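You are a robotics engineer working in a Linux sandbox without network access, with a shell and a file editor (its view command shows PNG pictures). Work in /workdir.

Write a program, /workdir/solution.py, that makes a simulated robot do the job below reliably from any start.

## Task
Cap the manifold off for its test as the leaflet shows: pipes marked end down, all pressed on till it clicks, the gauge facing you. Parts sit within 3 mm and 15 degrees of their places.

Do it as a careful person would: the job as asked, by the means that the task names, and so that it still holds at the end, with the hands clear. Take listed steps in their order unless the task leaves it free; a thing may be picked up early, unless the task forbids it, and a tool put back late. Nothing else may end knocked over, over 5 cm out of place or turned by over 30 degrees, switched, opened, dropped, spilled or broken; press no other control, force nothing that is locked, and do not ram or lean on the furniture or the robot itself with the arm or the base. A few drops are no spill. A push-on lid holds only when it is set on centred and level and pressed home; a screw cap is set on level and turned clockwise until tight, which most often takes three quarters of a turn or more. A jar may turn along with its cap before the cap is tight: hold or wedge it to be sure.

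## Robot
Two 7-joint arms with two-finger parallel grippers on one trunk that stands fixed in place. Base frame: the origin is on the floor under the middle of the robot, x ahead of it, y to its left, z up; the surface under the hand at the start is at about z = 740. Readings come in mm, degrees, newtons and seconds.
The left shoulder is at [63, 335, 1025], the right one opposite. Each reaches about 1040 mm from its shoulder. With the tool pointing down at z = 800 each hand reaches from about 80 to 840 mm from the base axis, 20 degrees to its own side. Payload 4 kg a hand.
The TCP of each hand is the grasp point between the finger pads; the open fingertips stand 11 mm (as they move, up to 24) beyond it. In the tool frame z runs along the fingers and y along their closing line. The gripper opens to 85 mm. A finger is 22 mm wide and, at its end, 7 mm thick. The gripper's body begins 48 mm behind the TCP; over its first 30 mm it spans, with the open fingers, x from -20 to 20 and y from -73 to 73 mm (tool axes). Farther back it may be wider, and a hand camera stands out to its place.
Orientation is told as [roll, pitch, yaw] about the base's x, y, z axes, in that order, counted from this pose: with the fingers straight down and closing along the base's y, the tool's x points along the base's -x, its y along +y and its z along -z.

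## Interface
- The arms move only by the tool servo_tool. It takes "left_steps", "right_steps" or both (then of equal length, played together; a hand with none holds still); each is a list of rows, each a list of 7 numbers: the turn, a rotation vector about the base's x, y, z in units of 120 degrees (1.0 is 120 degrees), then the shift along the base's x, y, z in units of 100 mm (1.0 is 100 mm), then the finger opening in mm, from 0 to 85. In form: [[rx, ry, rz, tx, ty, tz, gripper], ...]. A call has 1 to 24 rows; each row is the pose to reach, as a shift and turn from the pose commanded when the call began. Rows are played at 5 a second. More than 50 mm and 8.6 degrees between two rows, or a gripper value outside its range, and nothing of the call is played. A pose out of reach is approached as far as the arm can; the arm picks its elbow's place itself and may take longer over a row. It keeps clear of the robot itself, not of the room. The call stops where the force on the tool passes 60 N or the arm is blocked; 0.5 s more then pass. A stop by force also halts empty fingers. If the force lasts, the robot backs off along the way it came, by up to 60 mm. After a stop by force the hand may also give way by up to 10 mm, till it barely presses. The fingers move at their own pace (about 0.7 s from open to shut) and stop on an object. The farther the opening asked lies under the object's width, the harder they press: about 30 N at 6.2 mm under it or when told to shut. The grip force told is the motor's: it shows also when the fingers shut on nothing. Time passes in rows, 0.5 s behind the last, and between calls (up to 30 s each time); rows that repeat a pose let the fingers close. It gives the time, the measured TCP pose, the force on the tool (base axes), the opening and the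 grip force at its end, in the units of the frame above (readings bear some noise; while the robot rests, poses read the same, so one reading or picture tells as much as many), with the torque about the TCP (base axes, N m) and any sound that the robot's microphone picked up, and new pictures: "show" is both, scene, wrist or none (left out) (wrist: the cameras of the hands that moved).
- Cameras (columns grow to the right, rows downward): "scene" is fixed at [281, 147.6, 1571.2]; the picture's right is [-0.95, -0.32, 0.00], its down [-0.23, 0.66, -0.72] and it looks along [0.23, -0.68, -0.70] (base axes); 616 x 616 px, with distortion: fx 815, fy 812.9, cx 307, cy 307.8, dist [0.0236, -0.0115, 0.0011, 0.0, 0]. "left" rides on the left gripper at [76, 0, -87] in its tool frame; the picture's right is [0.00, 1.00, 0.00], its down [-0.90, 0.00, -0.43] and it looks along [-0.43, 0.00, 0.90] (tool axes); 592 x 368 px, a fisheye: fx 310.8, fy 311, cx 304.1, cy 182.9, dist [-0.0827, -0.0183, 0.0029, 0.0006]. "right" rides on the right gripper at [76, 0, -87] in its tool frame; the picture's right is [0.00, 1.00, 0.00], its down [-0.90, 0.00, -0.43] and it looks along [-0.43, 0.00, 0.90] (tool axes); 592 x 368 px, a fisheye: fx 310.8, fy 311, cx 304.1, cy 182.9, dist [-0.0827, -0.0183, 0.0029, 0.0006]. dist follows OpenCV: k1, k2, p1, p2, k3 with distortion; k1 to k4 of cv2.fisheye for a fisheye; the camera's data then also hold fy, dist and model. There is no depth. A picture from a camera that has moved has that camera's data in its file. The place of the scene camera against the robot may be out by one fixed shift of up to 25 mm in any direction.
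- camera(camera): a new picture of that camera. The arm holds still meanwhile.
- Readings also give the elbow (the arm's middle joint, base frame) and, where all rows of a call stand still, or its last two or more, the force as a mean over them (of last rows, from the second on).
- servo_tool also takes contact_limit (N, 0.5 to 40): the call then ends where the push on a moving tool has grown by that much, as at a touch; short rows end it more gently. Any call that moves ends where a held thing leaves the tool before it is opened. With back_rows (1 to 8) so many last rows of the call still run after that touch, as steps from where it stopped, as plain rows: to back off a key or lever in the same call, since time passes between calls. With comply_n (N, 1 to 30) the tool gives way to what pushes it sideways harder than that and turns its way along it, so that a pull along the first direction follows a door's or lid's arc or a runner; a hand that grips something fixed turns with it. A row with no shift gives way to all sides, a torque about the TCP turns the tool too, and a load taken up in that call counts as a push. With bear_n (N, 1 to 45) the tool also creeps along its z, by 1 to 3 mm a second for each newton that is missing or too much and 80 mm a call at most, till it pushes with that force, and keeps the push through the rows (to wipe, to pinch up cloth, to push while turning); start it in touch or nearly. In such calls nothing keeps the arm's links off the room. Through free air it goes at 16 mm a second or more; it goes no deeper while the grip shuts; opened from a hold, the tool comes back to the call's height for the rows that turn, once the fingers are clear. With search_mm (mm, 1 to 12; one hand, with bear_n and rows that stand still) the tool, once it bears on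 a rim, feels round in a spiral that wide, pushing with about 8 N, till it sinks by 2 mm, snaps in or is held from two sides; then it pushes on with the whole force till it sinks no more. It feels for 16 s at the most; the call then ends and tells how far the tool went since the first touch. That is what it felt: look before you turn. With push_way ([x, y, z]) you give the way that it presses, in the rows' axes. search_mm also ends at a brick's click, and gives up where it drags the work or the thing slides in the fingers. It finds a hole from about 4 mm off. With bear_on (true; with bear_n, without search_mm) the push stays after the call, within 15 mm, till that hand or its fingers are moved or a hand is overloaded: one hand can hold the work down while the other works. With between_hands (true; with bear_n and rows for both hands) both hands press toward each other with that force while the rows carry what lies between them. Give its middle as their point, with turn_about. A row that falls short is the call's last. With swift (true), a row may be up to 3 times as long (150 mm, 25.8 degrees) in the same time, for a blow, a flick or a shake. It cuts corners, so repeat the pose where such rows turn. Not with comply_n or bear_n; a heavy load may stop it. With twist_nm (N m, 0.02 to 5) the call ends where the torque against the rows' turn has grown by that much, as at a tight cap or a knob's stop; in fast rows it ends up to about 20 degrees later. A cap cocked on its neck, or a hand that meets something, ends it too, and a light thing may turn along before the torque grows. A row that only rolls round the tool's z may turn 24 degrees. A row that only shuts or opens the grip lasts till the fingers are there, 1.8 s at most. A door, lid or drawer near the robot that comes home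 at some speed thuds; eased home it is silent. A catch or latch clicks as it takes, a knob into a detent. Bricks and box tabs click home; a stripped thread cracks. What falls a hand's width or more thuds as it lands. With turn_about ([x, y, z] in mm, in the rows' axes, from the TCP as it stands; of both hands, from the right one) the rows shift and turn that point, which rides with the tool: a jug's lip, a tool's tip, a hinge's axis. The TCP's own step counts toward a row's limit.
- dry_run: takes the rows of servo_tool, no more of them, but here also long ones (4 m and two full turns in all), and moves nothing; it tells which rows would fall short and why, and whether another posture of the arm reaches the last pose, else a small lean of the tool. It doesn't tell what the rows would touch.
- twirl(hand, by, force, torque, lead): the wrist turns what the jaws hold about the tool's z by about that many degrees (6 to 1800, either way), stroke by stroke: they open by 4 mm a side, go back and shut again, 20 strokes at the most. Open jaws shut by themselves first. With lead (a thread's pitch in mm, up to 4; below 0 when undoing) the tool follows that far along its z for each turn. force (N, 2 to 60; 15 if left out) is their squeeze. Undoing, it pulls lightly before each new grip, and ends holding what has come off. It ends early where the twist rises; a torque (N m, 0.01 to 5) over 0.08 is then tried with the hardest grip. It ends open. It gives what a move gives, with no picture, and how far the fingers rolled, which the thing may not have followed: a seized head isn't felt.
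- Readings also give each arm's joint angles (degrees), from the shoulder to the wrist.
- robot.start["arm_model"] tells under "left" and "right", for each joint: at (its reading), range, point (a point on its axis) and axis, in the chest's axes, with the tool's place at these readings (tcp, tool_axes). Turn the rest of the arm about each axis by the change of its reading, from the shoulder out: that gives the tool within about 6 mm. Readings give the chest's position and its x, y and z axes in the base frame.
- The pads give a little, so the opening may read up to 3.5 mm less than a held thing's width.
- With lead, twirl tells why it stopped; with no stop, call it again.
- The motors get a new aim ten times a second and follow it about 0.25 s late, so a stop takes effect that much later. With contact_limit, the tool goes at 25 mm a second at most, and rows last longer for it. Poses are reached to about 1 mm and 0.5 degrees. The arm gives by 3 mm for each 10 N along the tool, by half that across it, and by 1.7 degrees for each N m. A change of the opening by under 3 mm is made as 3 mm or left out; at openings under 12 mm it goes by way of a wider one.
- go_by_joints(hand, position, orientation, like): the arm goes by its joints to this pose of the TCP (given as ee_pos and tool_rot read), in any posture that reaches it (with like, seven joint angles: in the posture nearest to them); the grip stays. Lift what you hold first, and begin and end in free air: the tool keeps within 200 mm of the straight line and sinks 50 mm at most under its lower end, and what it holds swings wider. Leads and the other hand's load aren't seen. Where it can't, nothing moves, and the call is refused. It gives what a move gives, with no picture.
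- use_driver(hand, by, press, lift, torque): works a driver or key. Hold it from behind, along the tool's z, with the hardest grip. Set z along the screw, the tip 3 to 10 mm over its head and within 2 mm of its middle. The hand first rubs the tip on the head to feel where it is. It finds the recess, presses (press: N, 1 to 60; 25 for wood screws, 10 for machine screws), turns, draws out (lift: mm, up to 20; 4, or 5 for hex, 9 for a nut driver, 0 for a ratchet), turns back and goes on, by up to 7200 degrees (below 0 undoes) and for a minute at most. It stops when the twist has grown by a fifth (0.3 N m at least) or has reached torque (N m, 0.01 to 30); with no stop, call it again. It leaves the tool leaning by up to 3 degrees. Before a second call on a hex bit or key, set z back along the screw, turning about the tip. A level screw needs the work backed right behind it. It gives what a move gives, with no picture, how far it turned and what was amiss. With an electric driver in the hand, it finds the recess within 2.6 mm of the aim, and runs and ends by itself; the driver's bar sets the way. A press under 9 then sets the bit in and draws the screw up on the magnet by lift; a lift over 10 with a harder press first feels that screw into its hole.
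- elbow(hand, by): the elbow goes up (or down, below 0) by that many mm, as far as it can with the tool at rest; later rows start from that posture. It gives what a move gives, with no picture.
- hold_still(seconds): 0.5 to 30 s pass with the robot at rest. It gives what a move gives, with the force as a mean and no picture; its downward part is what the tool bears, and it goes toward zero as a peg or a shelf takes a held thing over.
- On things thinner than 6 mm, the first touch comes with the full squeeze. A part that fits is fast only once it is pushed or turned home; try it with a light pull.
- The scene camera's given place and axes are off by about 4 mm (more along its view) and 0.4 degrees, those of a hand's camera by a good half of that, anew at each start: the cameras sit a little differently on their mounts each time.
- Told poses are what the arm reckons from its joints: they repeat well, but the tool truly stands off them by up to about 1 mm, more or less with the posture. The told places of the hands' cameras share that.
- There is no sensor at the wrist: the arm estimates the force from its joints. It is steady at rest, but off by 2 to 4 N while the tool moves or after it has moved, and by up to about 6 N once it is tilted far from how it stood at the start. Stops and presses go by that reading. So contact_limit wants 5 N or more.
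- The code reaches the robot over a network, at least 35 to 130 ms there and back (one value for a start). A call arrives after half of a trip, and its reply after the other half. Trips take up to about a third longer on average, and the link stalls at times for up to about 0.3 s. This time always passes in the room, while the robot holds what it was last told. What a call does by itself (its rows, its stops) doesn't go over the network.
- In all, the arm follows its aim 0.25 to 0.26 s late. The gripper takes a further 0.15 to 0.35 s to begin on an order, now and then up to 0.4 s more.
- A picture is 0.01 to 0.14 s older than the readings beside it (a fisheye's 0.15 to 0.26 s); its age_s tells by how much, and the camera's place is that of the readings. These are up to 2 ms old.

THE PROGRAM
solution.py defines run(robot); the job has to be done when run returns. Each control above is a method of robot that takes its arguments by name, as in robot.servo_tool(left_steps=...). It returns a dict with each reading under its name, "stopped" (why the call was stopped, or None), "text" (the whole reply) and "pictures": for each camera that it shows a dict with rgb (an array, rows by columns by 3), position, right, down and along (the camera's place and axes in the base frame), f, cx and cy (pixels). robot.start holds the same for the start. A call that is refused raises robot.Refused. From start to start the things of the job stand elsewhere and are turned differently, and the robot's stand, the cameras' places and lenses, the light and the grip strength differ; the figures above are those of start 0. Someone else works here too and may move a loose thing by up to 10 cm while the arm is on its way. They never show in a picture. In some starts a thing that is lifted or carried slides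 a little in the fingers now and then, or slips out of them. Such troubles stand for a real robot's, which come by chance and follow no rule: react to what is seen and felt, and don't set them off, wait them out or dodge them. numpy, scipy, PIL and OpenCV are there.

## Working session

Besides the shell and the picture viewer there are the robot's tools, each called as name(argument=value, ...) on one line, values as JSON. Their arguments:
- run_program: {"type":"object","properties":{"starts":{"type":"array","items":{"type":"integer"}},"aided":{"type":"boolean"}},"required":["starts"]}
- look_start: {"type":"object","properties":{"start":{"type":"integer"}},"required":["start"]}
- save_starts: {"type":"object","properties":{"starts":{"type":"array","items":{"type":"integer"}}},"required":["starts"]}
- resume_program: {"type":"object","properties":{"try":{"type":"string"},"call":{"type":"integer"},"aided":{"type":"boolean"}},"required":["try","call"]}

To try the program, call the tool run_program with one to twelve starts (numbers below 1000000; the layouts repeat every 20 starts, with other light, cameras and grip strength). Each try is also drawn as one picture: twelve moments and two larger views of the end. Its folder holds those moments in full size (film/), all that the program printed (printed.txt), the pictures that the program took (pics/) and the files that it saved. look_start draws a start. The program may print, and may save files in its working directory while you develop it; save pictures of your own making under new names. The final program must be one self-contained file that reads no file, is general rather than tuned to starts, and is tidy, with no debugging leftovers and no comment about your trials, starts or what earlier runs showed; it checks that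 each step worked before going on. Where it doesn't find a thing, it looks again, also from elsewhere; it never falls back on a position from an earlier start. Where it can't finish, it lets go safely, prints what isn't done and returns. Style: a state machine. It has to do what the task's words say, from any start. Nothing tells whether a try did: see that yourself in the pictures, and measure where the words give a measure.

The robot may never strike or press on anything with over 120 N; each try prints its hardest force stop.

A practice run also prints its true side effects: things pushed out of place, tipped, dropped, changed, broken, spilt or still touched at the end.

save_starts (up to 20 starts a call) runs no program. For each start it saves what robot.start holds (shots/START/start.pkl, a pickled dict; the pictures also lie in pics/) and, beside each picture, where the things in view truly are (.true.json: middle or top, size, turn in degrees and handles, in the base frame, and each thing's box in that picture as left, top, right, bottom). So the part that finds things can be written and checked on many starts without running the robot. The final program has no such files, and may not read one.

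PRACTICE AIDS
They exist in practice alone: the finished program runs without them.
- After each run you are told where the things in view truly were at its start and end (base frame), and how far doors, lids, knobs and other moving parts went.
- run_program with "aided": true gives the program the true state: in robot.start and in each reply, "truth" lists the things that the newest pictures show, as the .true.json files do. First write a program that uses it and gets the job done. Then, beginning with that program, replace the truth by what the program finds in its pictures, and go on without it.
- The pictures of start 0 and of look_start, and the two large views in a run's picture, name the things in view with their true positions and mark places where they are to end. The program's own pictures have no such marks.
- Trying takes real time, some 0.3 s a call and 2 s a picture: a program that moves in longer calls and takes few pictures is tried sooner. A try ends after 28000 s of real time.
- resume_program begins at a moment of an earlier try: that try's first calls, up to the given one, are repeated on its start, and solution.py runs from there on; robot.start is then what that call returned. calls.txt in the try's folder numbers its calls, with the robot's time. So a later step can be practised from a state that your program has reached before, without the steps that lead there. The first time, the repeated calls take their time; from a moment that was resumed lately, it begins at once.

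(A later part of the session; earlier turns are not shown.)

View /workdir/v/a.png

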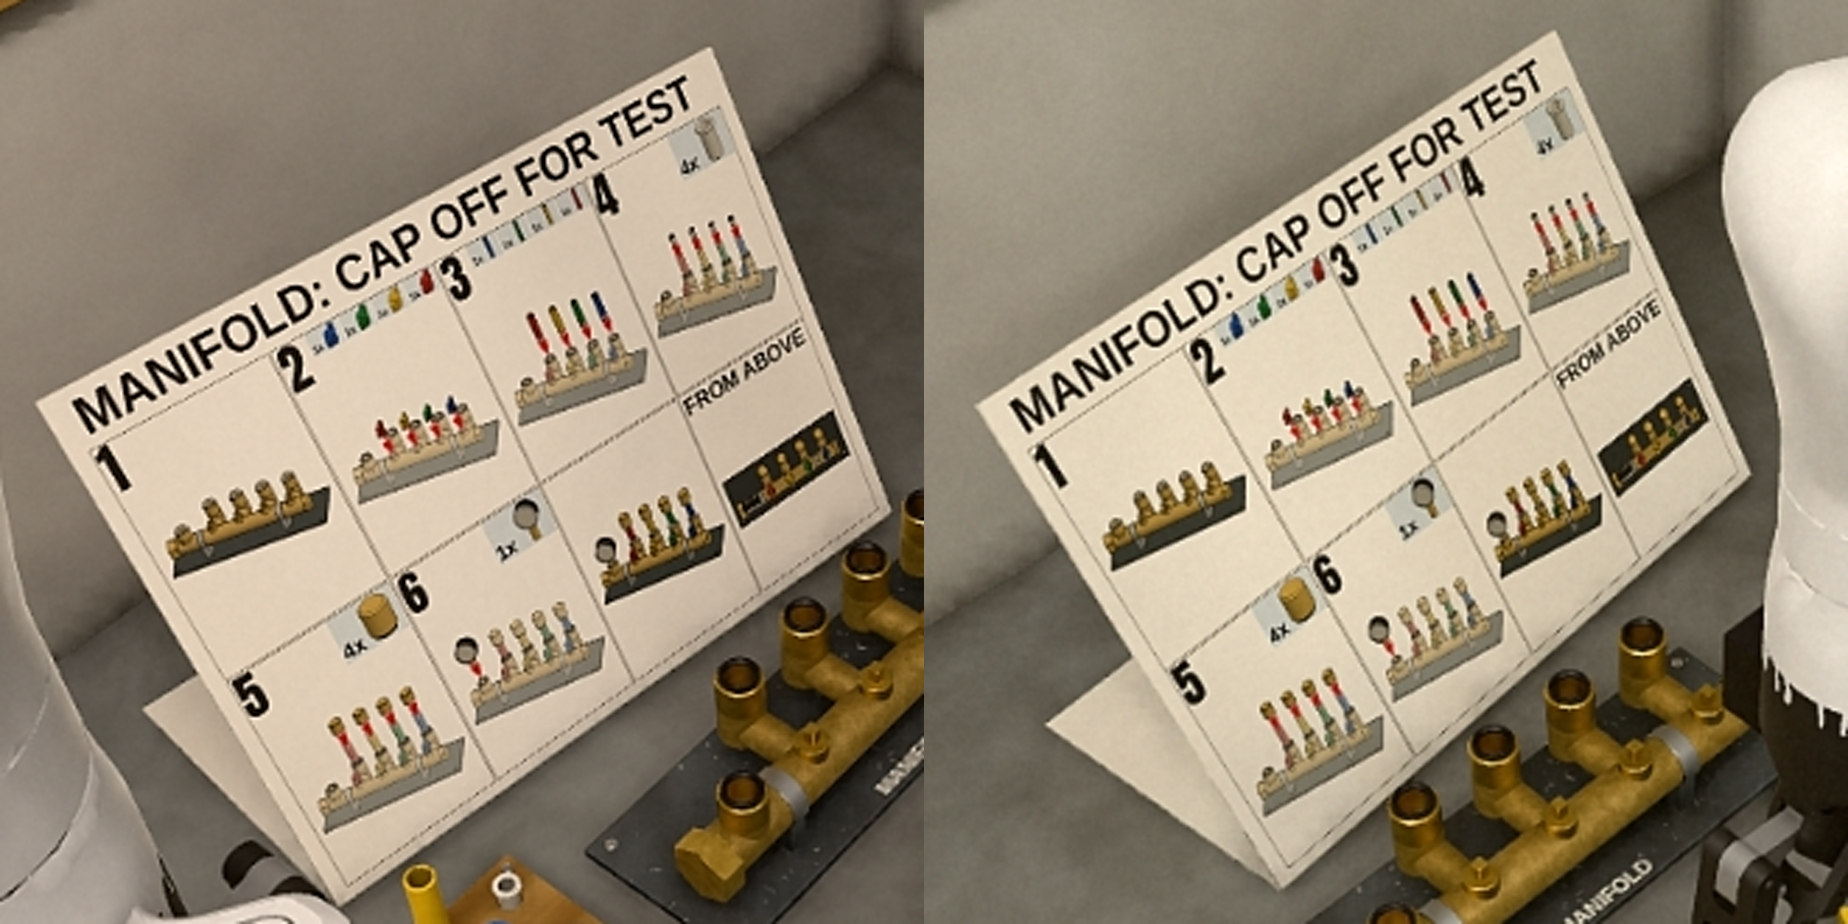

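```bash
cd /workdir; cat > solution.py <<'EOF'
import numpy as np, json, pickle
from scipy.spatial.transform import Rotation as Rot
R0=np.diag([-1.,1,-1])
def ori(rpy): return Rot.from_euler('xyz',rpy,degrees=True).as_matrix()@R0
class Arm:
    def __init__(s,robot):
        s.r=robot; s.p=np.array(robot.start['right_ee_pos']); s.R=ori(robot.start['right_tool_rot']); s.g=85
    def go(s,p,rpy,g=None,show='wrist'):
        p=np.array(p,float); R=ori(rpy); g=s.g if g is None else g
        rv=Rot.from_matrix(R@s.R.T).as_rotvec(degrees=True); d=p-s.p
        n=int(max(np.ceil(np.linalg.norm(d)/40),np.ceil(np.linalg.norm(rv)/8),1))
        rows=[[*(rv*k/n/120),*(d*k/n/100),g] for k in list(range(1,n+1))+[n,n]]
        r=s.r.servo_tool(right_steps=rows,show=show)
        s.p=p;s.R=R;s.g=g
        print(p,rpy,'->',r['right_ee_pos'],r['right_tool_rot'],r['stopped'],r['right_joint angles'],r['time_s'])
        return r
def run(robot):
    a=Arm(robot)
    print(robot.start.keys())
    print(json.dumps(robot.start.get('truth'))[:600])
    r=a.go([500,-560,1000],[0,0,0])
    print(r['text']); print(r.keys())
    r=a.go([640,-520,930],[0,-30,0])
    r=a.go([640,-620,930],[0,-30,0])
    r=a.go([680,-480,900],[0,-30,0])
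    r=a.go([680,-570,900],[0,-30,0])
    r=a.go([680,-660,900],[0,-30,0])
    r=a.go([580,-560,900],[0,0,0])
    r=a.go([580,-480,860],[0,0,0])
    r=a.go([580,-620,860],[0,0,0])
    r=a.go([560,-760,860],[0,0,0])
    print(json.dumps(r.get('truth')))
    r=a.go([450,-640,810],[0,0,0])
    r=a.go([450,-480,820],[0,0,0])
    r=a.go([450,-480,900],[0,0,0])
    r=a.go([560,-310,900],[0,0,0])
    r=a.go([560,-310,1000],[0,0,0],show='both')
EOF
```

```text
(no output)
```

run_program(starts=[0], aided=true)

```text
start 0: the program ran to its end; ended at 27 s after 15 calls; force stops 0; side effects: none; picture: runs/002_start0/film.png
truly, at the start (base frame, mm): white pipe liner middle [507.0, -334.0, 757.0], turned 90.0 degrees; white pipe liner middle [559.0, -334.0, 757.0], turned 90.0 degrees; white pipe liner middle [611.0, -334.0, 757.0], turned 90.0 degrees; white pipe liner middle [663.0, -334.0, 757.0], turned 90.0 degrees; red valve handle middle [381.0, -640.0, 750.0], turned -107.0 degrees; red pipe tail middle [559.0, -286.0, 789.0], turned 90.0 degrees; push-fit stop end middle [436.0, -474.0, 754.0], turned 123.0 degrees; yellow valve handle middle [451.0, -535.0, 750.0], turned -93.0 degrees; yellow pipe tail middle [663.0, -286.0, 789.0], turned 90.0 degrees; push-fit stop end middle [478.0, -399.0, 754.0], turned 81.0 degrees; green valve handle middle [424.0, -687.0, 750.0], turned -98.0 degrees; green pipe tail middle [507.0, -286.0, 789.0], turned 90.0 degrees; push-fit stop end middle [510.0, -508.0, 754.0], turned 100.0 degrees; blue valve handle middle [449.0, -633.0, 750.0], turned -77.0 degrees; blue pipe tail middle [611.0, -286.0, 789.0], turned 90.0 degrees; push-fit stop end middle [511.0, -568.0, 754.0], turned 72.0 degrees
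truly, at the end (base frame, mm): white pipe liner middle [507.0, -334.0, 757.0], turned 90.0 degrees; white pipe liner middle [559.0, -334.0, 757.0], turned 90.0 degrees; white pipe liner middle [611.0, -334.0, 757.0], turned 90.0 degrees; white pipe liner middle [663.0, -334.0, 757.0], turned 90.0 degrees; red valve handle middle [381.0, -640.0, 750.0], turned -107.0 degrees; red pipe tail middle [559.0, -286.0, 789.0], turned 90.0 degrees; push-fit stop end middle [436.0, -474.0, 754.0], turned 123.0 degrees; yellow valve handle middle [451.0, -535.0, 750.0], turned -93.0 degrees; yellow pipe tail middle [663.0, -286.0, 789.0], turned 90.0 degrees; push-fit stop end middle [478.0, -399.0, 754.0], turned 81.0 degrees; green valve handle middle [424.0, -687.0, 750.0], turned -98.0 degrees; green pipe tail middle [507.0, -286.0, 789.0], turned 90.0 degrees; push-fit stop end middle [510.0, -508.0, 754.0], turned 100.0 degrees; blue valve handle middle [449.0, -633.0, 750.0], turned -77.0 degrees; blue pipe tail middle [611.0, -286.0, 789.0], turned 90.0 degrees; push-fit stop end middle [511.0, -568.0, 754.0], turned 72.0 degrees
.0], "size": [15.0, 15.0, 22.0], "yaw": 90.0, "tilt": 0, "foot_top_z": [746.0, 769.0]}, {"name": "red valve handle", "centre": [381.0, -640.0, 750.0], "size": [14.0, 42.0, 20.0], "yaw": -107.0, "tilt": 0, "foot_top_z": [740.0, 760.0]}, {"name": "red pipe tail", "centre": [559.0, -286.0, 789.0], "size": [15.0, 15.0, 85.0], "yaw": 90.0, "tilt": 0, "foot_top_z": [746.0, 831.0]}, {"name": "push-fit stop end", "centre": [436.0, -474.0, 754.0], "size": [26.0, 26.0, 29.0], "yaw": 123.0, "tilt": 0, "foot_top_z": [740.0, 769.0]}, {"name": "yellow valve handle", "centre": [451.0, -535.0, 750.0], "size": [14.0, 42.0, 20.0], "yaw": -93.0, "tilt": 0, "foot_top_z":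 [740.0, 760.0]}, {"name": "yellow pipe tail", "centre": [663.0, -286.0, 789.0], "size": [15.0, 15.0, 85.0], "yaw": 90.0, "tilt": 0, "foot_top_z": [746.0, 831.0]}, {"name": "push-fit stop end", "centre": [478.0, -399.0, 754.0], "size": [26.0, 26.0, 29.0], "yaw": 81.0, "tilt": 0, "foot_top_z": [740.0, 769.0]}, {"name": "green valve handle", "centre": [424.0, -687.0, 750.0], "size": [14.0, 42.0, 20.0], "yaw": -98.0, "tilt": 0, "foot_top_z": [740.0, 760.0]}, {"name": "green pipe tail", "centre": [507.0, -286.0, 789.0], "size": [15.0, 15.0, 85.0], "yaw": 90.0, "tilt": 0, "foot_top_z": [746.0, 831.0]}, {"name": "push-fit stop end", "centre": [510.0, -508.0, 754.0], "size": [26.0, 26.0, 29.0], "yaw": 100.0, "tilt": 0, "foot_top_z": [740.0, 769.0]}, {"name": "blue valve handle", "centre": [449.0, -633.0, 750.0], "size": [14.0, 42.0, 20.0], "yaw": -77.0, "tilt": 0, "foot_top_z": [740.0, 760.0]}, {"name": "blue pipe tail", "centre": [611.0, -286.0, 789.0], "size": [15.0, 15.0, 85.0], "yaw": 90.0, "tilt": 0, "foot_top_z": [746.0, 831.0]}, {"name": "push-fit stop end", "centre": [511.0, -568.0, 754.0], "size": [26.0, 26.0, 29.0], "yaw": 72.0, "tilt": 0, "foot_top_z": [740.0, 769.0]}]
[ 450. -640.  810.] [0, 0, 0] -> [450.3, -640.0, 810.1] [-0.2, -0.1, 0.0] None [-20.5, 43.3, 29.1, 95.0, -26.3, 48.5, -119.4] 19.4
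[ 450. -480.  820.] [0, 0, 0] -> [450.2, -479.8, 820.3] [-0.2, 0.0, 0.0] None [-0.2, 34.8, 30.0, 110.9, -25.5, 40.9, -134.6] 21.4
[ 450. -480.  900.] [0, 0, 0] -> [450.4, -480.4, 900.4] [-0.2, 0.0, 0.0] None [4.2, 26.9, 35.7, 105.7, -19.0, 53.4, -140.0] 22.7
[ 560. -310.  900.] [0, 0, 0] -> [559.8, -309.9, 899.9] [-0.2, 0.0, 0.0] None [22.1, 36.0, 32.3, 89.0, -20.8, 61.1, -164.6] 24.9
[ 560. -310. 1000.] [0, 0, 0] -> [559.7, -309.7, 1000.5] [-0.2, 0.0, 0.0] None [23.2, 30.3, 35.0, 78.8, -17.1, 76.3, -167.9] 26.5
```

```bash
cd /workdir; ls -R runs/002_start0 | head -70; cut -c1-260 runs/002_start0/printed.txt; cat runs/002_start0/calls.txt | cut -c1-200 | head -5
```

```text
runs/002_start0:
calls.txt
film
film.png
pics
printed.txt
solution.py

runs/002_start0/film:
00_0s.png
01_6s.png
02_6s.png
03_12s.png
04_12s.png
05_17s.png
06_17s.png
07_23s.png
08_23s.png
09_26s.png
10_26s.png
11_27s.png

runs/002_start0/pics:
000_left.json
000_left.png
000_right.json
000_right.png
000_scene.json
000_scene.png
001_right.json
001_right.png
002_right.json
002_right.png
003_right.json
003_right.png
005_right.json
005_right.png
006_right.json
006_right.png
007_right.json
007_right.png
008_right.json
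008_right.png
010_right.json
010_right.png
011_right.json
011_right.png
012_right.json
012_right.png
014_right.json
014_right.png
015_right.json
015_right.png
016_right.json
016_right.png
018_right.json
018_right.png
019_right.json
019_right.png
019_scene.json
019_scene.png
dict_keys(['stopped', 'text', 'time_s', 'left_ee_pos', 'left_tool_rot', 'left_ft_force', 'left_wrist_torque', 'left_gripper_width', 'left_gripper_force', 'left_joint angles', 'left_elbow', 'right_ee_pos', 'right_tool_rot', 'right_ft_force', 'right_wrist_torque
[{"name": "white pipe liner", "centre": [507.0, -334.0, 757.0], "size": [15.0, 15.0, 22.0], "yaw": 90.0, "tilt": 0, "foot_top_z": [746.0, 769.0]}, {"name": "white pipe liner", "centre": [559.0, -334.0, 757.0], "size": [15.0, 15.0, 22.0], "yaw": 90.0, "tilt": 0
[ 500. -560. 1000.] [0, 0, 0] -> [499.9, -560.4, 999.5] [0.1, 0.0, 0.0] None [-7.7, 29.6, 33.1, 79.6, -16.3, 75.7, -138.6] 2.0
time_s: 2.0
left_ee_pos: [543.5, -13.0, 1084.6]
left_tool_rot: [0.0, 0.0, 0.0]
left_ft_force: [-0.2, -0.5, -0.3]
left_mean force: [-0.23, -0.5, -0.25]
left_wrist_torque: [-0.01, -0.12, 0.01]
left_gripper_width: 85.2
left_gripper_force: 0.1
left_joint angles: [33.1, 42.6, -6.6, 36.8, 4.6, 100.7, 142.8]
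left_elbow: [301.1, 178.9, 1335.0]
right_ee_pos: [499.9, -560.4, 999.5]
right_tool_rot: [0.1, 0.0, 0.0]
right_ft_force: [-0.7, -0.9, -1.0]
right_mean force: [-0.17, -0.81, -0.6]
right_wrist_torque: [0.12, -0.23, 0.02]
right_gripper_width: 85.2
right_gripper_force: 0.0
right_joint angles: [-7.7, 29.6, 33.1, 79.6, -16.3, 75.7, -138.6]
right_elbow: [268.1, -365.0, 1389.1]
right joints allow a turn about the tool's z of: [70.0, -360.0]
chest position: [0.1, 0.1, 1024.8]
chest axes: [[1.0, 0.0, 0.0], [0.0, 1.0, 0.0], [0.0, 0.0, 1.0]]
dict_keys(['stopped', 'text', 'time_s', 'left_ee_pos', 'left_tool_rot', 'left_ft_force', 'left_mean force', 'left_wrist_torque', 'left_gripper_width', 'left_gripper_force', 'left_joint angles', 'left_elbow', 'right_ee_pos', 'right_tool_rot', 'right_ft_force', 
[ 640. -520.  930.] [0, -30, 0] -> [639.8, -520.3, 930.3] [-0.2, -30.0, 0.3] None [-12.0, 31.1, 18.4, 96.8, -43.4, 32.7, -121.2] 4.0
[ 640. -620.  930.] [0, -30, 0] -> [640.2, -620.3, 930.2] [-0.2, -30.0, 0.3] None [-23.5, 36.7, 18.1, 86.3, -44.7, 41.3, -113.9] 5.5
[ 680. -480.  900.] [0, -30, 0] -> [680.1, -480.2, 900.1] [-0.2, -30.0, 0.3] None [-6.6, 36.2, 17.9, 94.1, -44.1, 28.6, -126.1] 7.3
[ 680. -570.  900.] [0, -30, 0] -> [679.9, -569.9, 899.7] [0.1, -30.0, -0.1] None [-17.3, 39.9, 17.0, 86.5, -45.1, 35.5, -119.1] 8.9
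[ 680. -660.  900.] [0, -30, 0] -> [680.3, -660.2, 899.7] [0.1, -30.0, -0.1] None [-26.2, 45.4, 17.4, 75.1, -45.0, 43.9, -115.4] 10.5
[ 580. -560.  900.] [0, 0, 0] -> [579.5, -560.4, 900.1] [-0.2, 0.0, 0.0] None [-7.4, 44.2, 32.2, 73.1, -23.3, 69.0, -139.6] 12.2
[ 580. -480.  860.] [0, 0, 0] -> [579.7, -480.1, 859.8] [-0.2, 0.0, 0.0] None [1.0, 43.5, 30.3, 82.7, -23.5, 60.1, -145.8] 13.8
[ 580. -620.  860.] [0, 0, 0] -> [579.6, -620.3, 860.1] [-0.1, 0.0, 0.0] None [-14.8, 49.9, 30.1, 68.9, -24.5, 67.2, -134.8] 15.6
[ 560. -760.  860.] [0, 0, 0] -> [559.8, -760.1, 859.5] [-0.1, -0.1, 0.0] None [-30.5, 59.0, 29.6, 48.3, -25.6, 77.5, -127.3] 17.4
[{"name": "white pipe liner", "centre": [507.0, -334.0, 757.0], "size": [15.0, 15.0, 22.0], "yaw": 90.0, "tilt": 0, "foot_top_z": [746.0, 769.0]}, {"name": "white pipe liner", "centre": [559.0, -334.0, 757.0], "size": [15.0, 15.0, 22.0], "yaw": 90.0, "tilt": 0
[ 450. -640.  810.] [0, 0, 0] -> [450.3, -640.0, 810.1] [-0.2, -0.1, 0.0] None [-20.5, 43.3, 29.1, 95.0, -26.3, 48.5, -119.4] 19.4
[ 450. -480.  820.] [0, 0, 0] -> [450.2, -479.8, 820.3] [-0.2, 0.0, 0.0] None [-0.2, 34.8, 30.0, 110.9, -25.5, 40.9, -134.6] 21.4
[ 450. -480.  900.] [0, 0, 0] -> [450.4, -480.4, 900.4] [-0.2, 0.0, 0.0] None [4.2, 26.9, 35.7, 105.7, -19.0, 53.4, -140.0] 22.7
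[ 560. -310.  900.] [0, 0, 0] -> [559.8, -309.9, 899.9] [-0.2, 0.0, 0.0] None [22.1, 36.0, 32.3, 89.0, -20.8, 61.1, -164.6] 24.9
[ 560. -310. 1000.] [0, 0, 0] -> [559.7, -309.7, 1000.5] [-0.2, 0.0, 0.0] None [23.2, 30.3, 35.0, 78.8, -17.1, 76.3, -167.9] 26.5
1 2.0 s servo_tool
2 4.0 s servo_tool
3 5.5 s servo_tool
4 7.3 s servo_tool
5 8.9 s servo_tool
```

View /workdir/runs/002_start0/film.png

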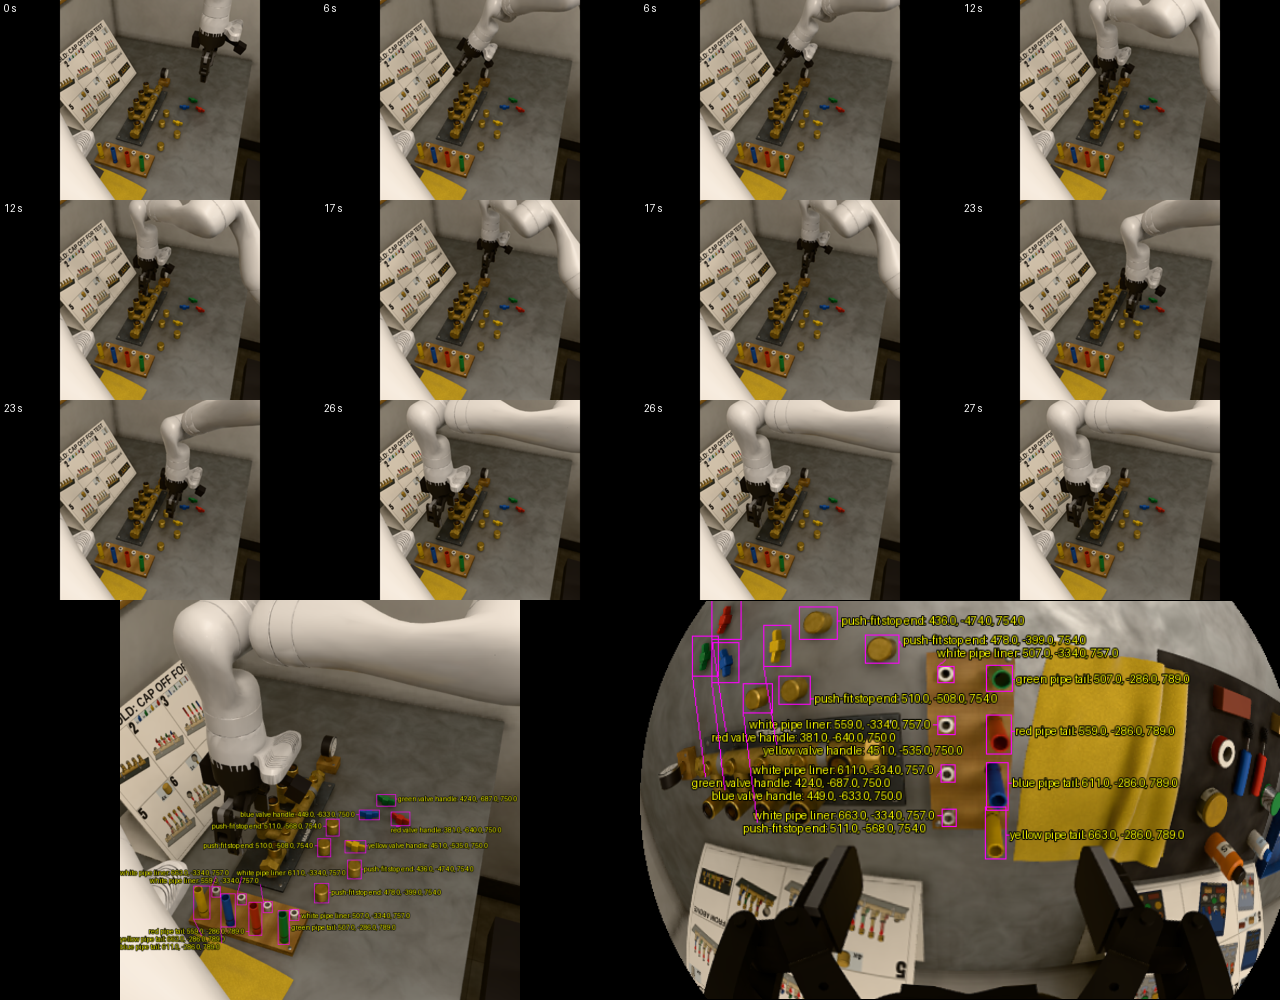

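```bash
cd /workdir; cat > mont.py <<'EOF'
import sys,cv2,numpy as np
def mont(files,out,cols=2,sc=1.0,rot=False,crop=None,label=True):
    ims=[]
    for f in files:
        a=cv2.imread(f) if isinstance(f,str) else f
        if crop: a=a[crop[1]:crop[3],crop[0]:crop[2]]
        if rot: a=a[::-1,::-1]
        a=cv2.resize(a,None,fx=sc,fy=sc,interpolation=cv2.INTER_CUBIC if sc>1 else cv2.INTER_AREA)
        if label and isinstance(f,str): cv2.putText(a,f.split('/')[-1][:-4],(3,14),0,0.45,(0,255,255),1)
        ims.append(a)
    h=max(i.shape[0] for i in ims); w=max(i.shape[1] for i in ims)
    ims=[cv2.copyMakeBorder(i,0,h-i.shape[0],0,w-i.shape[1],0) for i in ims]
    while len(ims)%cols: ims.append(np.zeros_like(ims[0]))
    cv2.imwrite(out,np.vstack([np.hstack(ims[i:i+cols]) for i in range(0,len(ims),cols)]))
EOF
python3 -c "
from mont import *
P='runs/002_start0/pics/%03d_right.png'
mont([P%i for i in (5,6,7,2)],'v/a.png',2,1.6,True)
mont([P%i for i in (8,10,11,12)],'v/b.png',2,1.6,True)
mont([P%i for i in (14,15,18,1)],'v/c.png',2,1.6,True)
"
```

```text
(no output)
```

View /workdir/v/a.png

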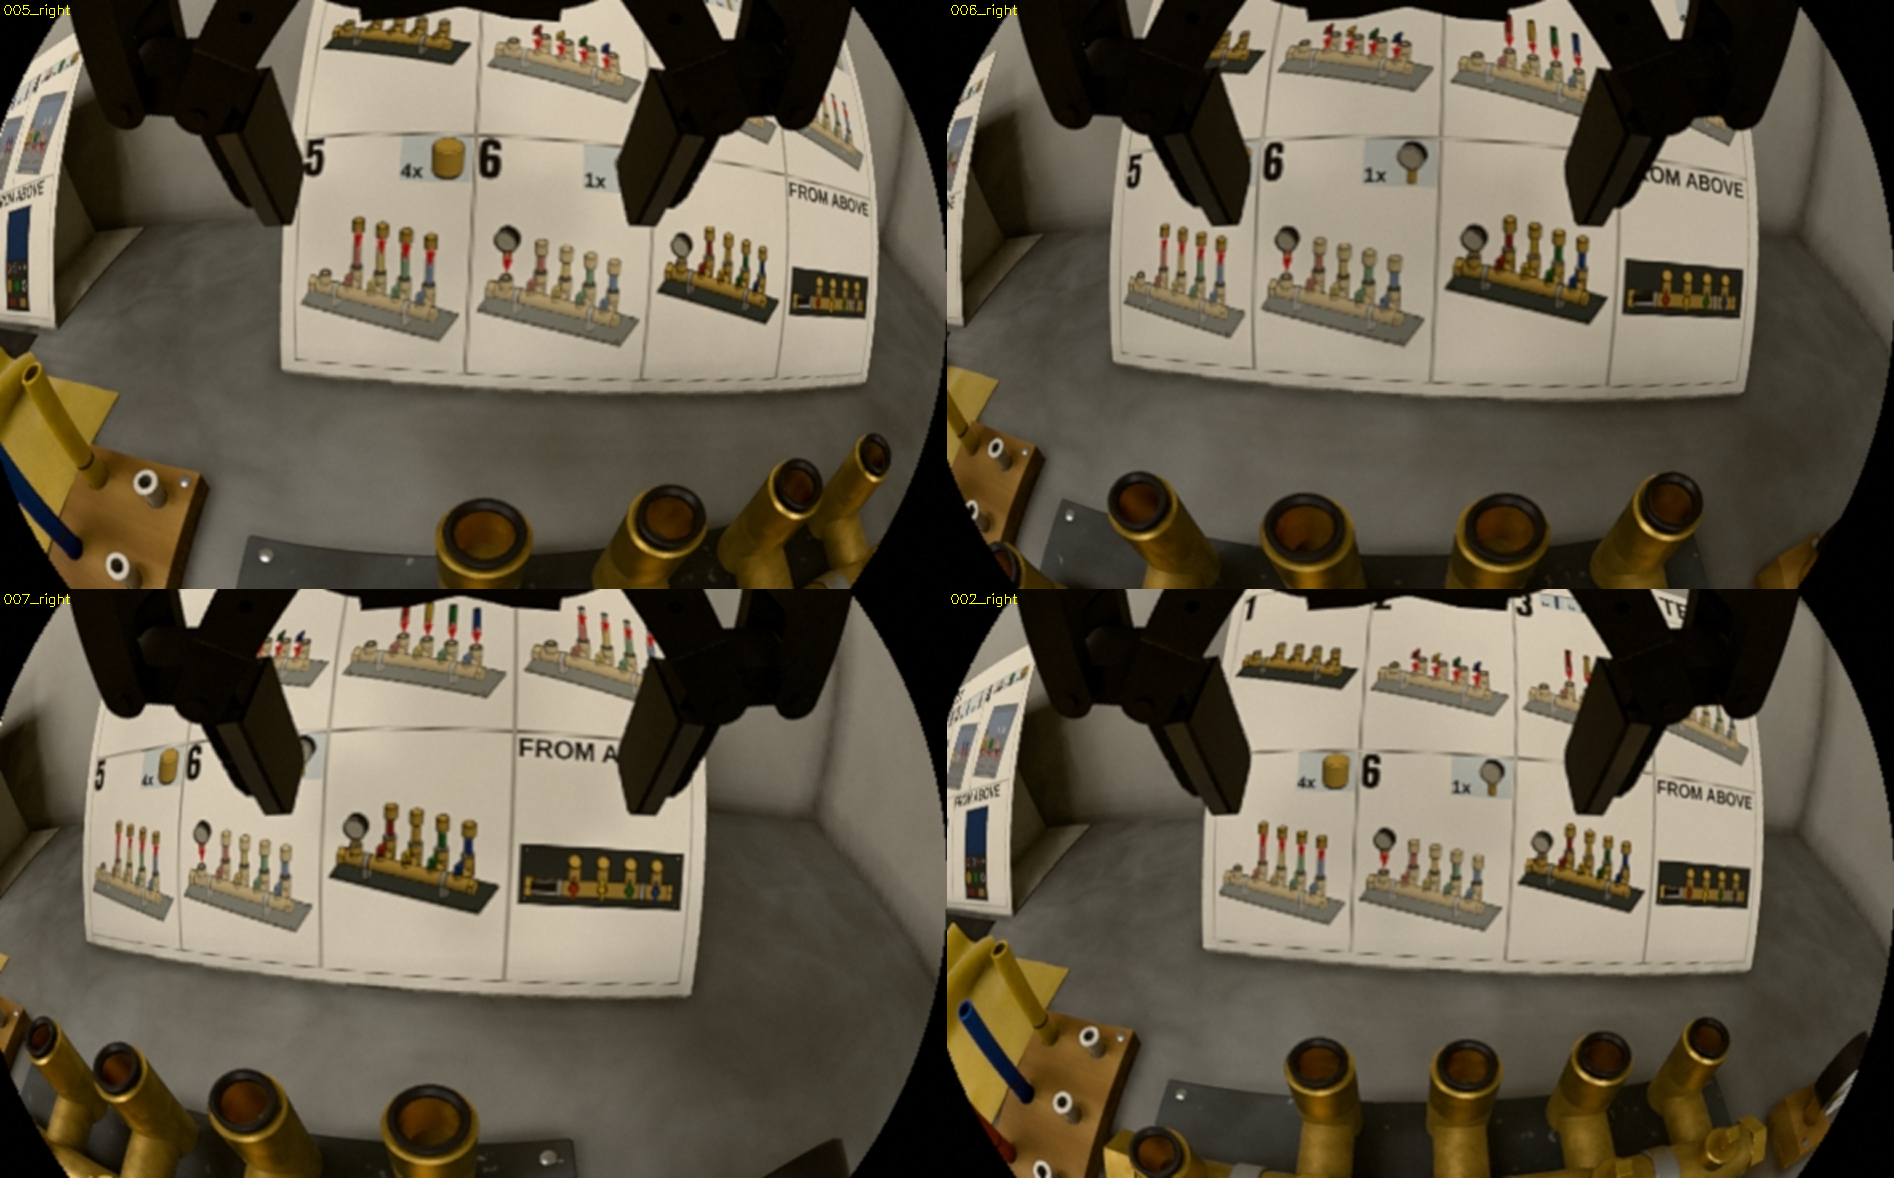

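View /workdir/v/b.png

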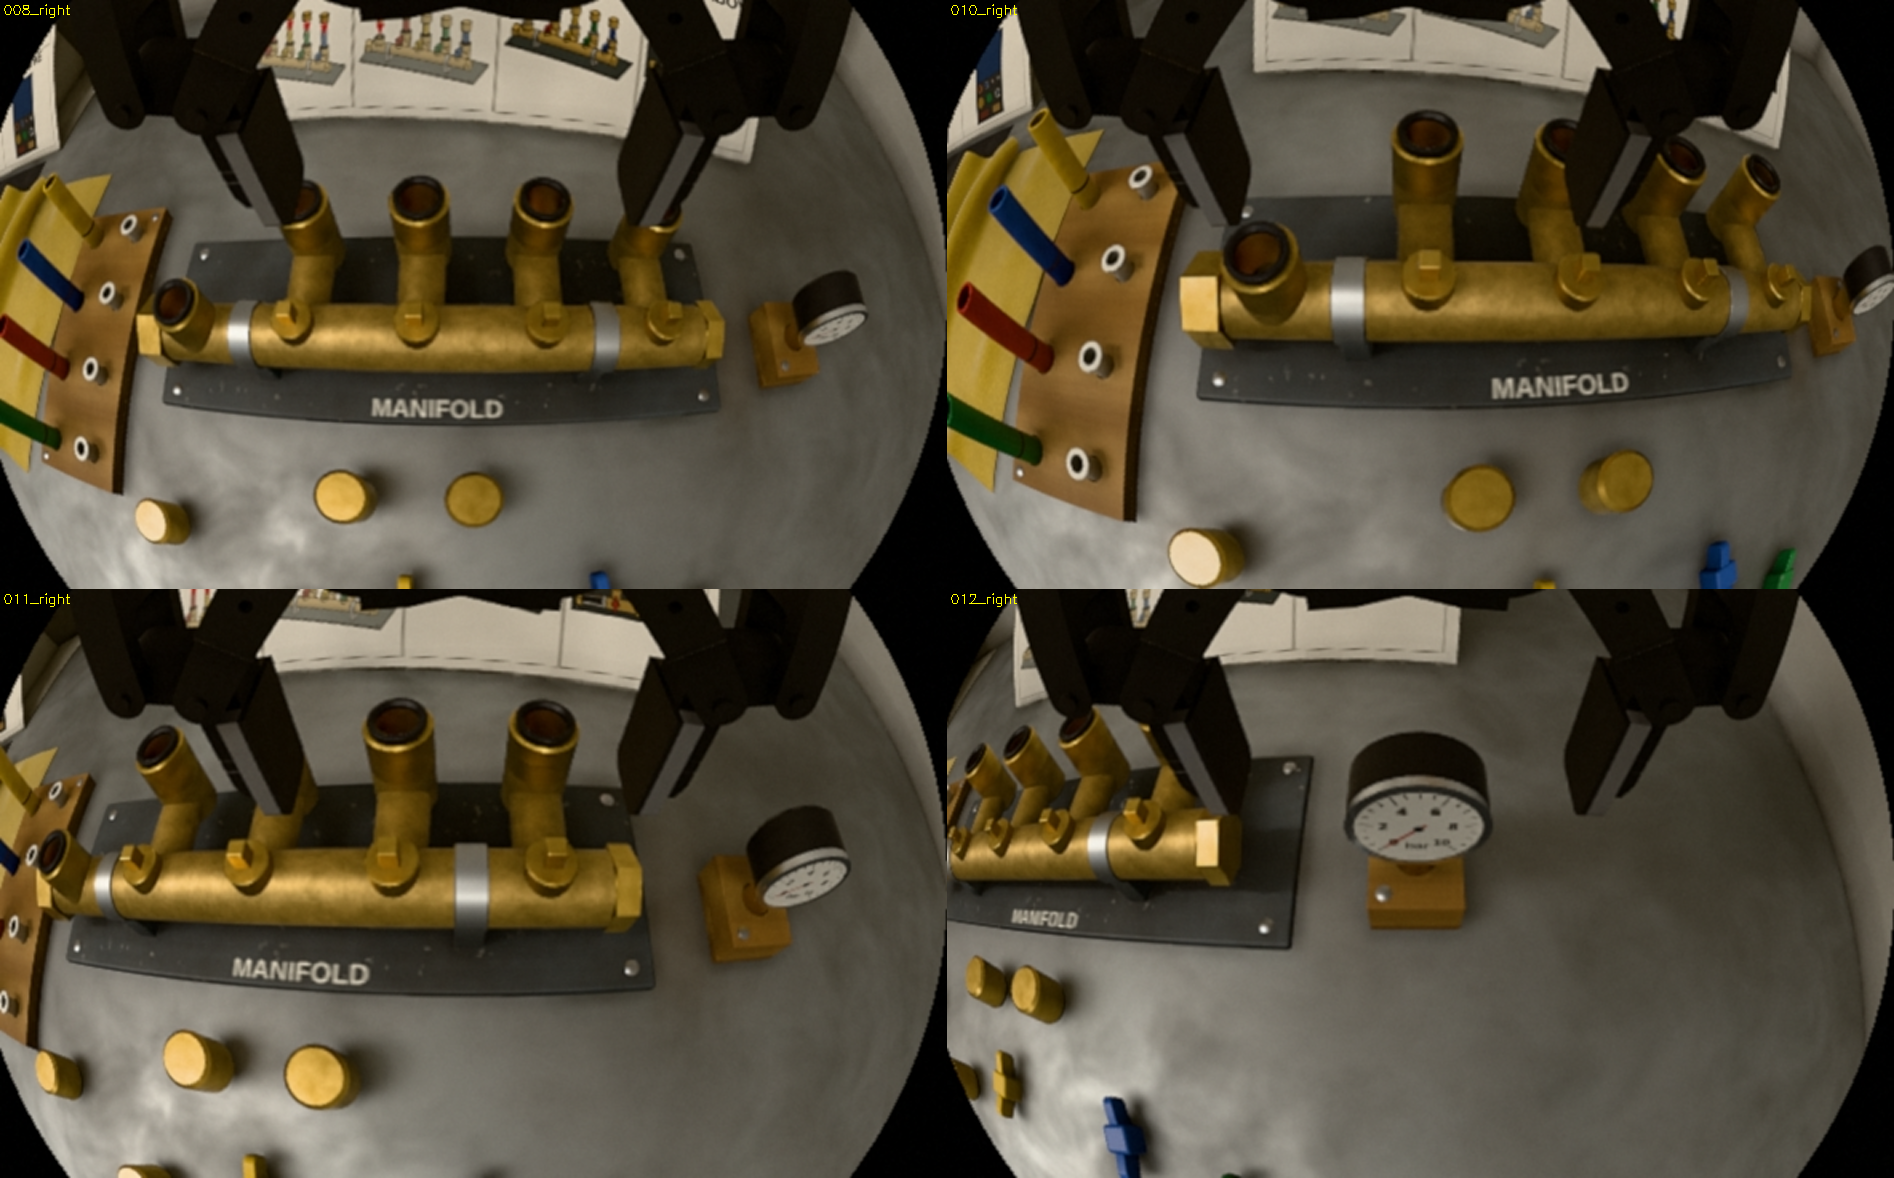

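View /workdir/v/c.png

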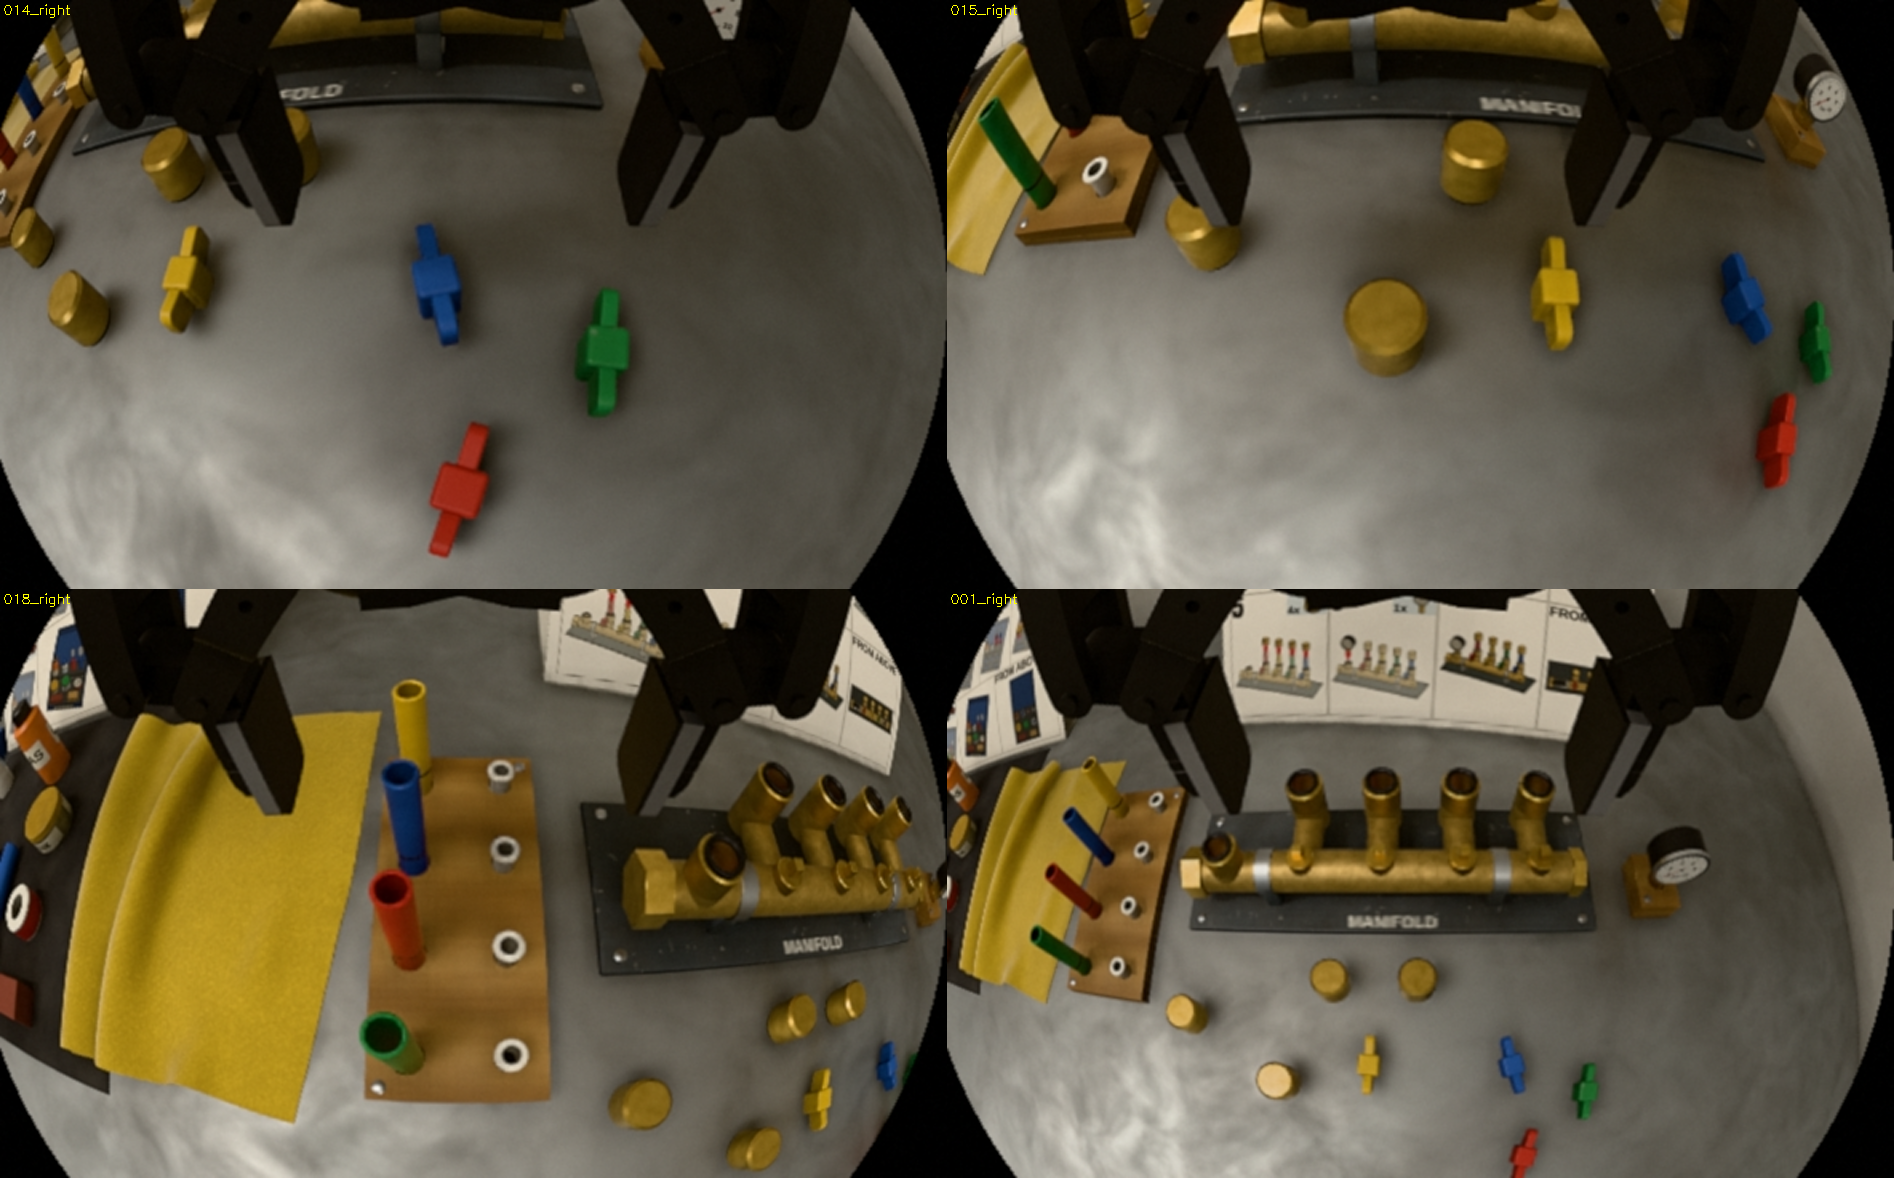

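```bash
cd /workdir; cat > geo.py <<'EOF'
import json,cv2,numpy as np
class Cam:
    def __init__(s,d,rgb=None):
        s.p=np.array(d['position'],float)
        R=np.array([d['right'],d['down'],d['along']],float).T
        u,_,vt=np.linalg.svd(R); s.R=u@vt
        s.f=np.array([d['f'],d['fy']]); s.c=np.array([d['cx'],d['cy']]); s.k=np.array(d['dist'],float); s.fish=d['model']=='fisheye'
        s.rgb=d['rgb'] if rgb is None else rgb
    def proj(s,P):
        q=(np.asarray(P,float)-s.p)@s.R
        if s.fish:
            r=np.hypot(q[...,0],q[...,1])+1e-9; t=np.arctan2(r,q[...,2]); t2=t*t
            td=t*(1+t2*(s.k[0]+t2*(s.k[1]+t2*(s.k[2]+t2*s.k[3]))))
            return q[...,:2]*(td/r)[...,None]*s.f+s.c
        x=q[...,0]/q[...,2];y=q[...,1]/q[...,2];r2=x*x+y*y;k1,k2,p1,p2,k3=s.k
        g=1+r2*(k1+r2*(k2+r2*k3))
        return np.stack([x*g+2*p1*x*y+p2*(r2+2*x*x),y*g+p1*(r2+2*y*y)+2*p2*x*y],-1)*s.f+s.c
    def ray(s,uv):
        m=(np.asarray(uv,float)-s.c)/s.f
        if s.fish:
            td=np.linalg.norm(m,axis=-1)+1e-9; t=td.copy()
            for _ in range(20):
                t2=t*t; t=td/(1+t2*(s.k[0]+t2*(s.k[1]+t2*(s.k[2]+t2*s.k[3]))))
            d=np.concatenate([m*(np.sin(t)/td)[...,None],np.cos(t)[...,None]],-1)
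        else:
            x=m.copy()
            for _ in range(10):
                r2=(x*x).sum(-1,keepdims=True); x=m/(1+r2*(s.k[0]+r2*s.k[1]))
            d=np.concatenate([x,np.ones_like(x[...,:1])],-1); d/=np.linalg.norm(d,axis=-1,keepdims=True)
        return d@s.R.T
    def at(s,uv,z):
        d=s.ray(uv); return s.p+d*((z-s.p[2])/d[...,2])[...,None]
def load(path):
    return Cam(json.load(open(path+'.json')),cv2.imread(path+'.png')[:,:,::-1].copy())
def tri(obs):
    A=np.zeros((3,3));b=np.zeros(3)
    for c,uv in obs:
        d=c.ray(uv);M=np.eye(3)-np.outer(d,d);A+=M;b+=M@c.p
    P=np.linalg.solve(A,b)
    return P.round(1),[round(float(np.linalg.norm(c.proj(P)-uv)),1) for c,uv in obs]
def warp(c,o,ex,ey,w,h,res):
    X,Y=np.meshgrid(np.arange(w)*res,np.arange(h)*res)
    P=np.array(o)+X[...,None]*np.array(ex)+Y[...,None]*np.array(ey)
    uv=c.proj(P).astype(np.float32)
    return cv2.remap(c.rgb,uv[...,0],uv[...,1],cv2.INTER_CUBIC)
EOF
python3 -c "
from geo import *
C={i:load('runs/002_start0/pics/%03d_right'%i) for i in (1,2,5,6,7,8,10,11,12,14,15,18)}
def px(X,Y): return np.array([591-((X%947+.5)/1.6-.5),367-((Y%589+.5)/1.6-.5)])
def T(n,*o): print(n,tri([(C[i],px(x,y)) for i,x,y in o]))
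T('o1',(5,485,535),(10,1428,133),(11,160,747),(1,1305,783),(18,776,779),(2,1320,1064))
T('o2',(5,668,516),(8,419,196),(1,1382,782),(18,826,792),(2,1467,1065))
T('o3',(5,797,485),(8,543,198),(11,399,721),(1,1460,782),(2,1603,1054))
T('o4',(5,874,454),(11,545,723),(1,1537,783),(7,429,1119),(2,1707,1039))
T('port',(8,174,301),(10,1256,254),(1,1218,847),(18,723,854))
T('s1',(8,286,311),(10,1430,259),(11,131,851))
T('s2',(8,416,312),(10,1585,263),(11,238,847))
T('s3',(8,547,312),(11,389,845),(12,1052,816))
T('s4',(8,671,312),(11,555,845),(12,1138,806))
T('dial',(8,836,327),(11,806,883),(12,1419,828),(1,1682,868),(15,1826,96))
T('screwNL',(8,177,391),(10,1218,380),(18,620,956),(1,1201,919))
T('screwNR',(8,703,397),(11,631,968),(12,1265,928),(14,578,88))
T('screwFL',(8,205,255),(5,265,555),(18,600,814))
T('screwFR',(8,680,254),(7,548,1158),(12,1290,768))
T('blockscrew',(11,743,935),(12,1383,894))
T('leafletBL',(5,282,369),(6,1112,361),(7,87,940),(2,1203,947))
T('leafletBR',(5,866,381),(6,1745,391),(7,691,995),(2,1751,970))
T('liner1',(18,511,1054),(10,1077,464),(8,81,448),(1,1117,967))
T('liner4',(18,501,772),(10,1141,177),(8,128,224),(5,145,481))
T('yellowtop',(18,409,690),(10,1040,117),(5,32,374))
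S=load('shots/9/pics/000_scene');S2=load('shots/4/pics/000_scene');S3=load('shots/3/pics/000_scene')
print(tri([(S,np.array([23,204])),(S2,np.array([59,194])),(S3,np.array([414,147]))]))
print(tri([(S,np.array([264,77])),(S2,np.array([265,61]))]))
print(tri([(S,np.array([329,84])),(S2,np.array([329,100])),(load('shots/0/pics/000_scene'),np.array([172,108]))]))
"

```

```text
o1 (array([ 633.8, -488.2,  813.9]), [2.2, 0.4, 0.9, 1.3, 1.7, 2.4])
o2 (array([ 637. , -543.6,  808.7]), [3.4, 1.8, 1.2, 2.7, 3.4])
o3 (array([ 633.9, -597.7,  814.6]), [1.0, 0.7, 0.6, 1.9, 2.7])
o4 (array([ 633.9, -652.3,  815.2]), [0.6, 0.6, 1.3, 2.9, 0.7])
port (array([ 582.9, -431.8,  812.6]), [1.1, 1.0, 0.6, 0.4])
s1 (array([ 583.1, -488.2,  808.1]), [2.0, 0.8, 2.0])
s2 (array([ 583.5, -542.3,  806.9]), [2.6, 1.4, 2.7])
s3 (array([ 585.3, -596.9,  804.3]), [2.6, 1.8, 1.0])
s4 (array([ 584.4, -652.7,  805.8]), [2.7, 2.2, 1.4])
dial (array([ 572.8, -764.8,  803.4]), [1.0, 0.3, 0.8, 0.8, 1.0])
screwNL (array([ 557.5, -396.2,  743.8]), [0.3, 1.4, 0.3, 0.8])
screwNR (array([ 558. , -697.1,  744.9]), [1.4, 1.5, 0.2, 0.8])
screwFL (array([ 649.2, -396.2,  742.9]), [0.7, 2.7, 1.3])
screwFR (array([ 649.5, -697.7,  744. ]), [1.4, 2.2, 0.3])
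blockscrew (array([ 566.5, -750.8,  762.8]), [0.7, 0.8])
leafletBL (array([ 773.8, -374.7,  745.1]), [0.8, 0.9, 0.7, 0.5])
leafletBR (array([ 739.5, -791.5,  744.3]), [0.3, 0.4, 0.3, 0.5])
liner1 (array([ 505.9, -333.2,  766. ]), [0.4, 0.6, 0.9, 0.8])
liner4 (array([ 662.3, -333.9,  765.8]), [2.2, 0.8, 0.4, 2.9])
yellowtop (array([ 663.6, -286.3,  828.1]), [1.5, 1.0, 1.5])
(array([ 902.1, -381.2,  975. ]), [50.2, 50.5, 17.2])
(array([ 1183.2, -1100.3,   712.6]), [14.0, 15.0])
(array([  997.3, -1116.1,   726.7]), [5.3, 3.4, 2.5])
```

```bash
cd /workdir; python3 -c "
from geo import *
from mont import *
ims=[]
for i in range(20):
    c=load(f'shots/{i}/pics/000_right')
    a=warp(c,(700,-250,800),(0,-1,0),(-1,0,0),440,200,1.4)[:,:,::-1].copy()
    for x,y in [(634,-488),(634,-652),(583,-432),(583,-765)]:
        cv2.drawMarker(a,(int((-250-y)/1.4),int((700-x)/1.4)),(255,0,255),0,6)
    cv2.putText(a,str(i),(3,14),0,0.5,(0,255,255),1)
    ims.append(a)
mont(ims,'v/a.png',4,1.0)
ims=[]
for i in range(20):
    c=load(f'shots/{i}/pics/000_scene')
    a=warp(c,(890,-340,990),(-0.05,-1,0),(-0.5,0.04,-0.86),400,280,1.2)[:,:,::-1].copy()
    cv2.putText(a,str(i),(3,14),0,0.5,(0,255,255),1)
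    ims.append(a)
mont(ims,'v/b.png',5,1.0)
"

```

```text
(no output)
```

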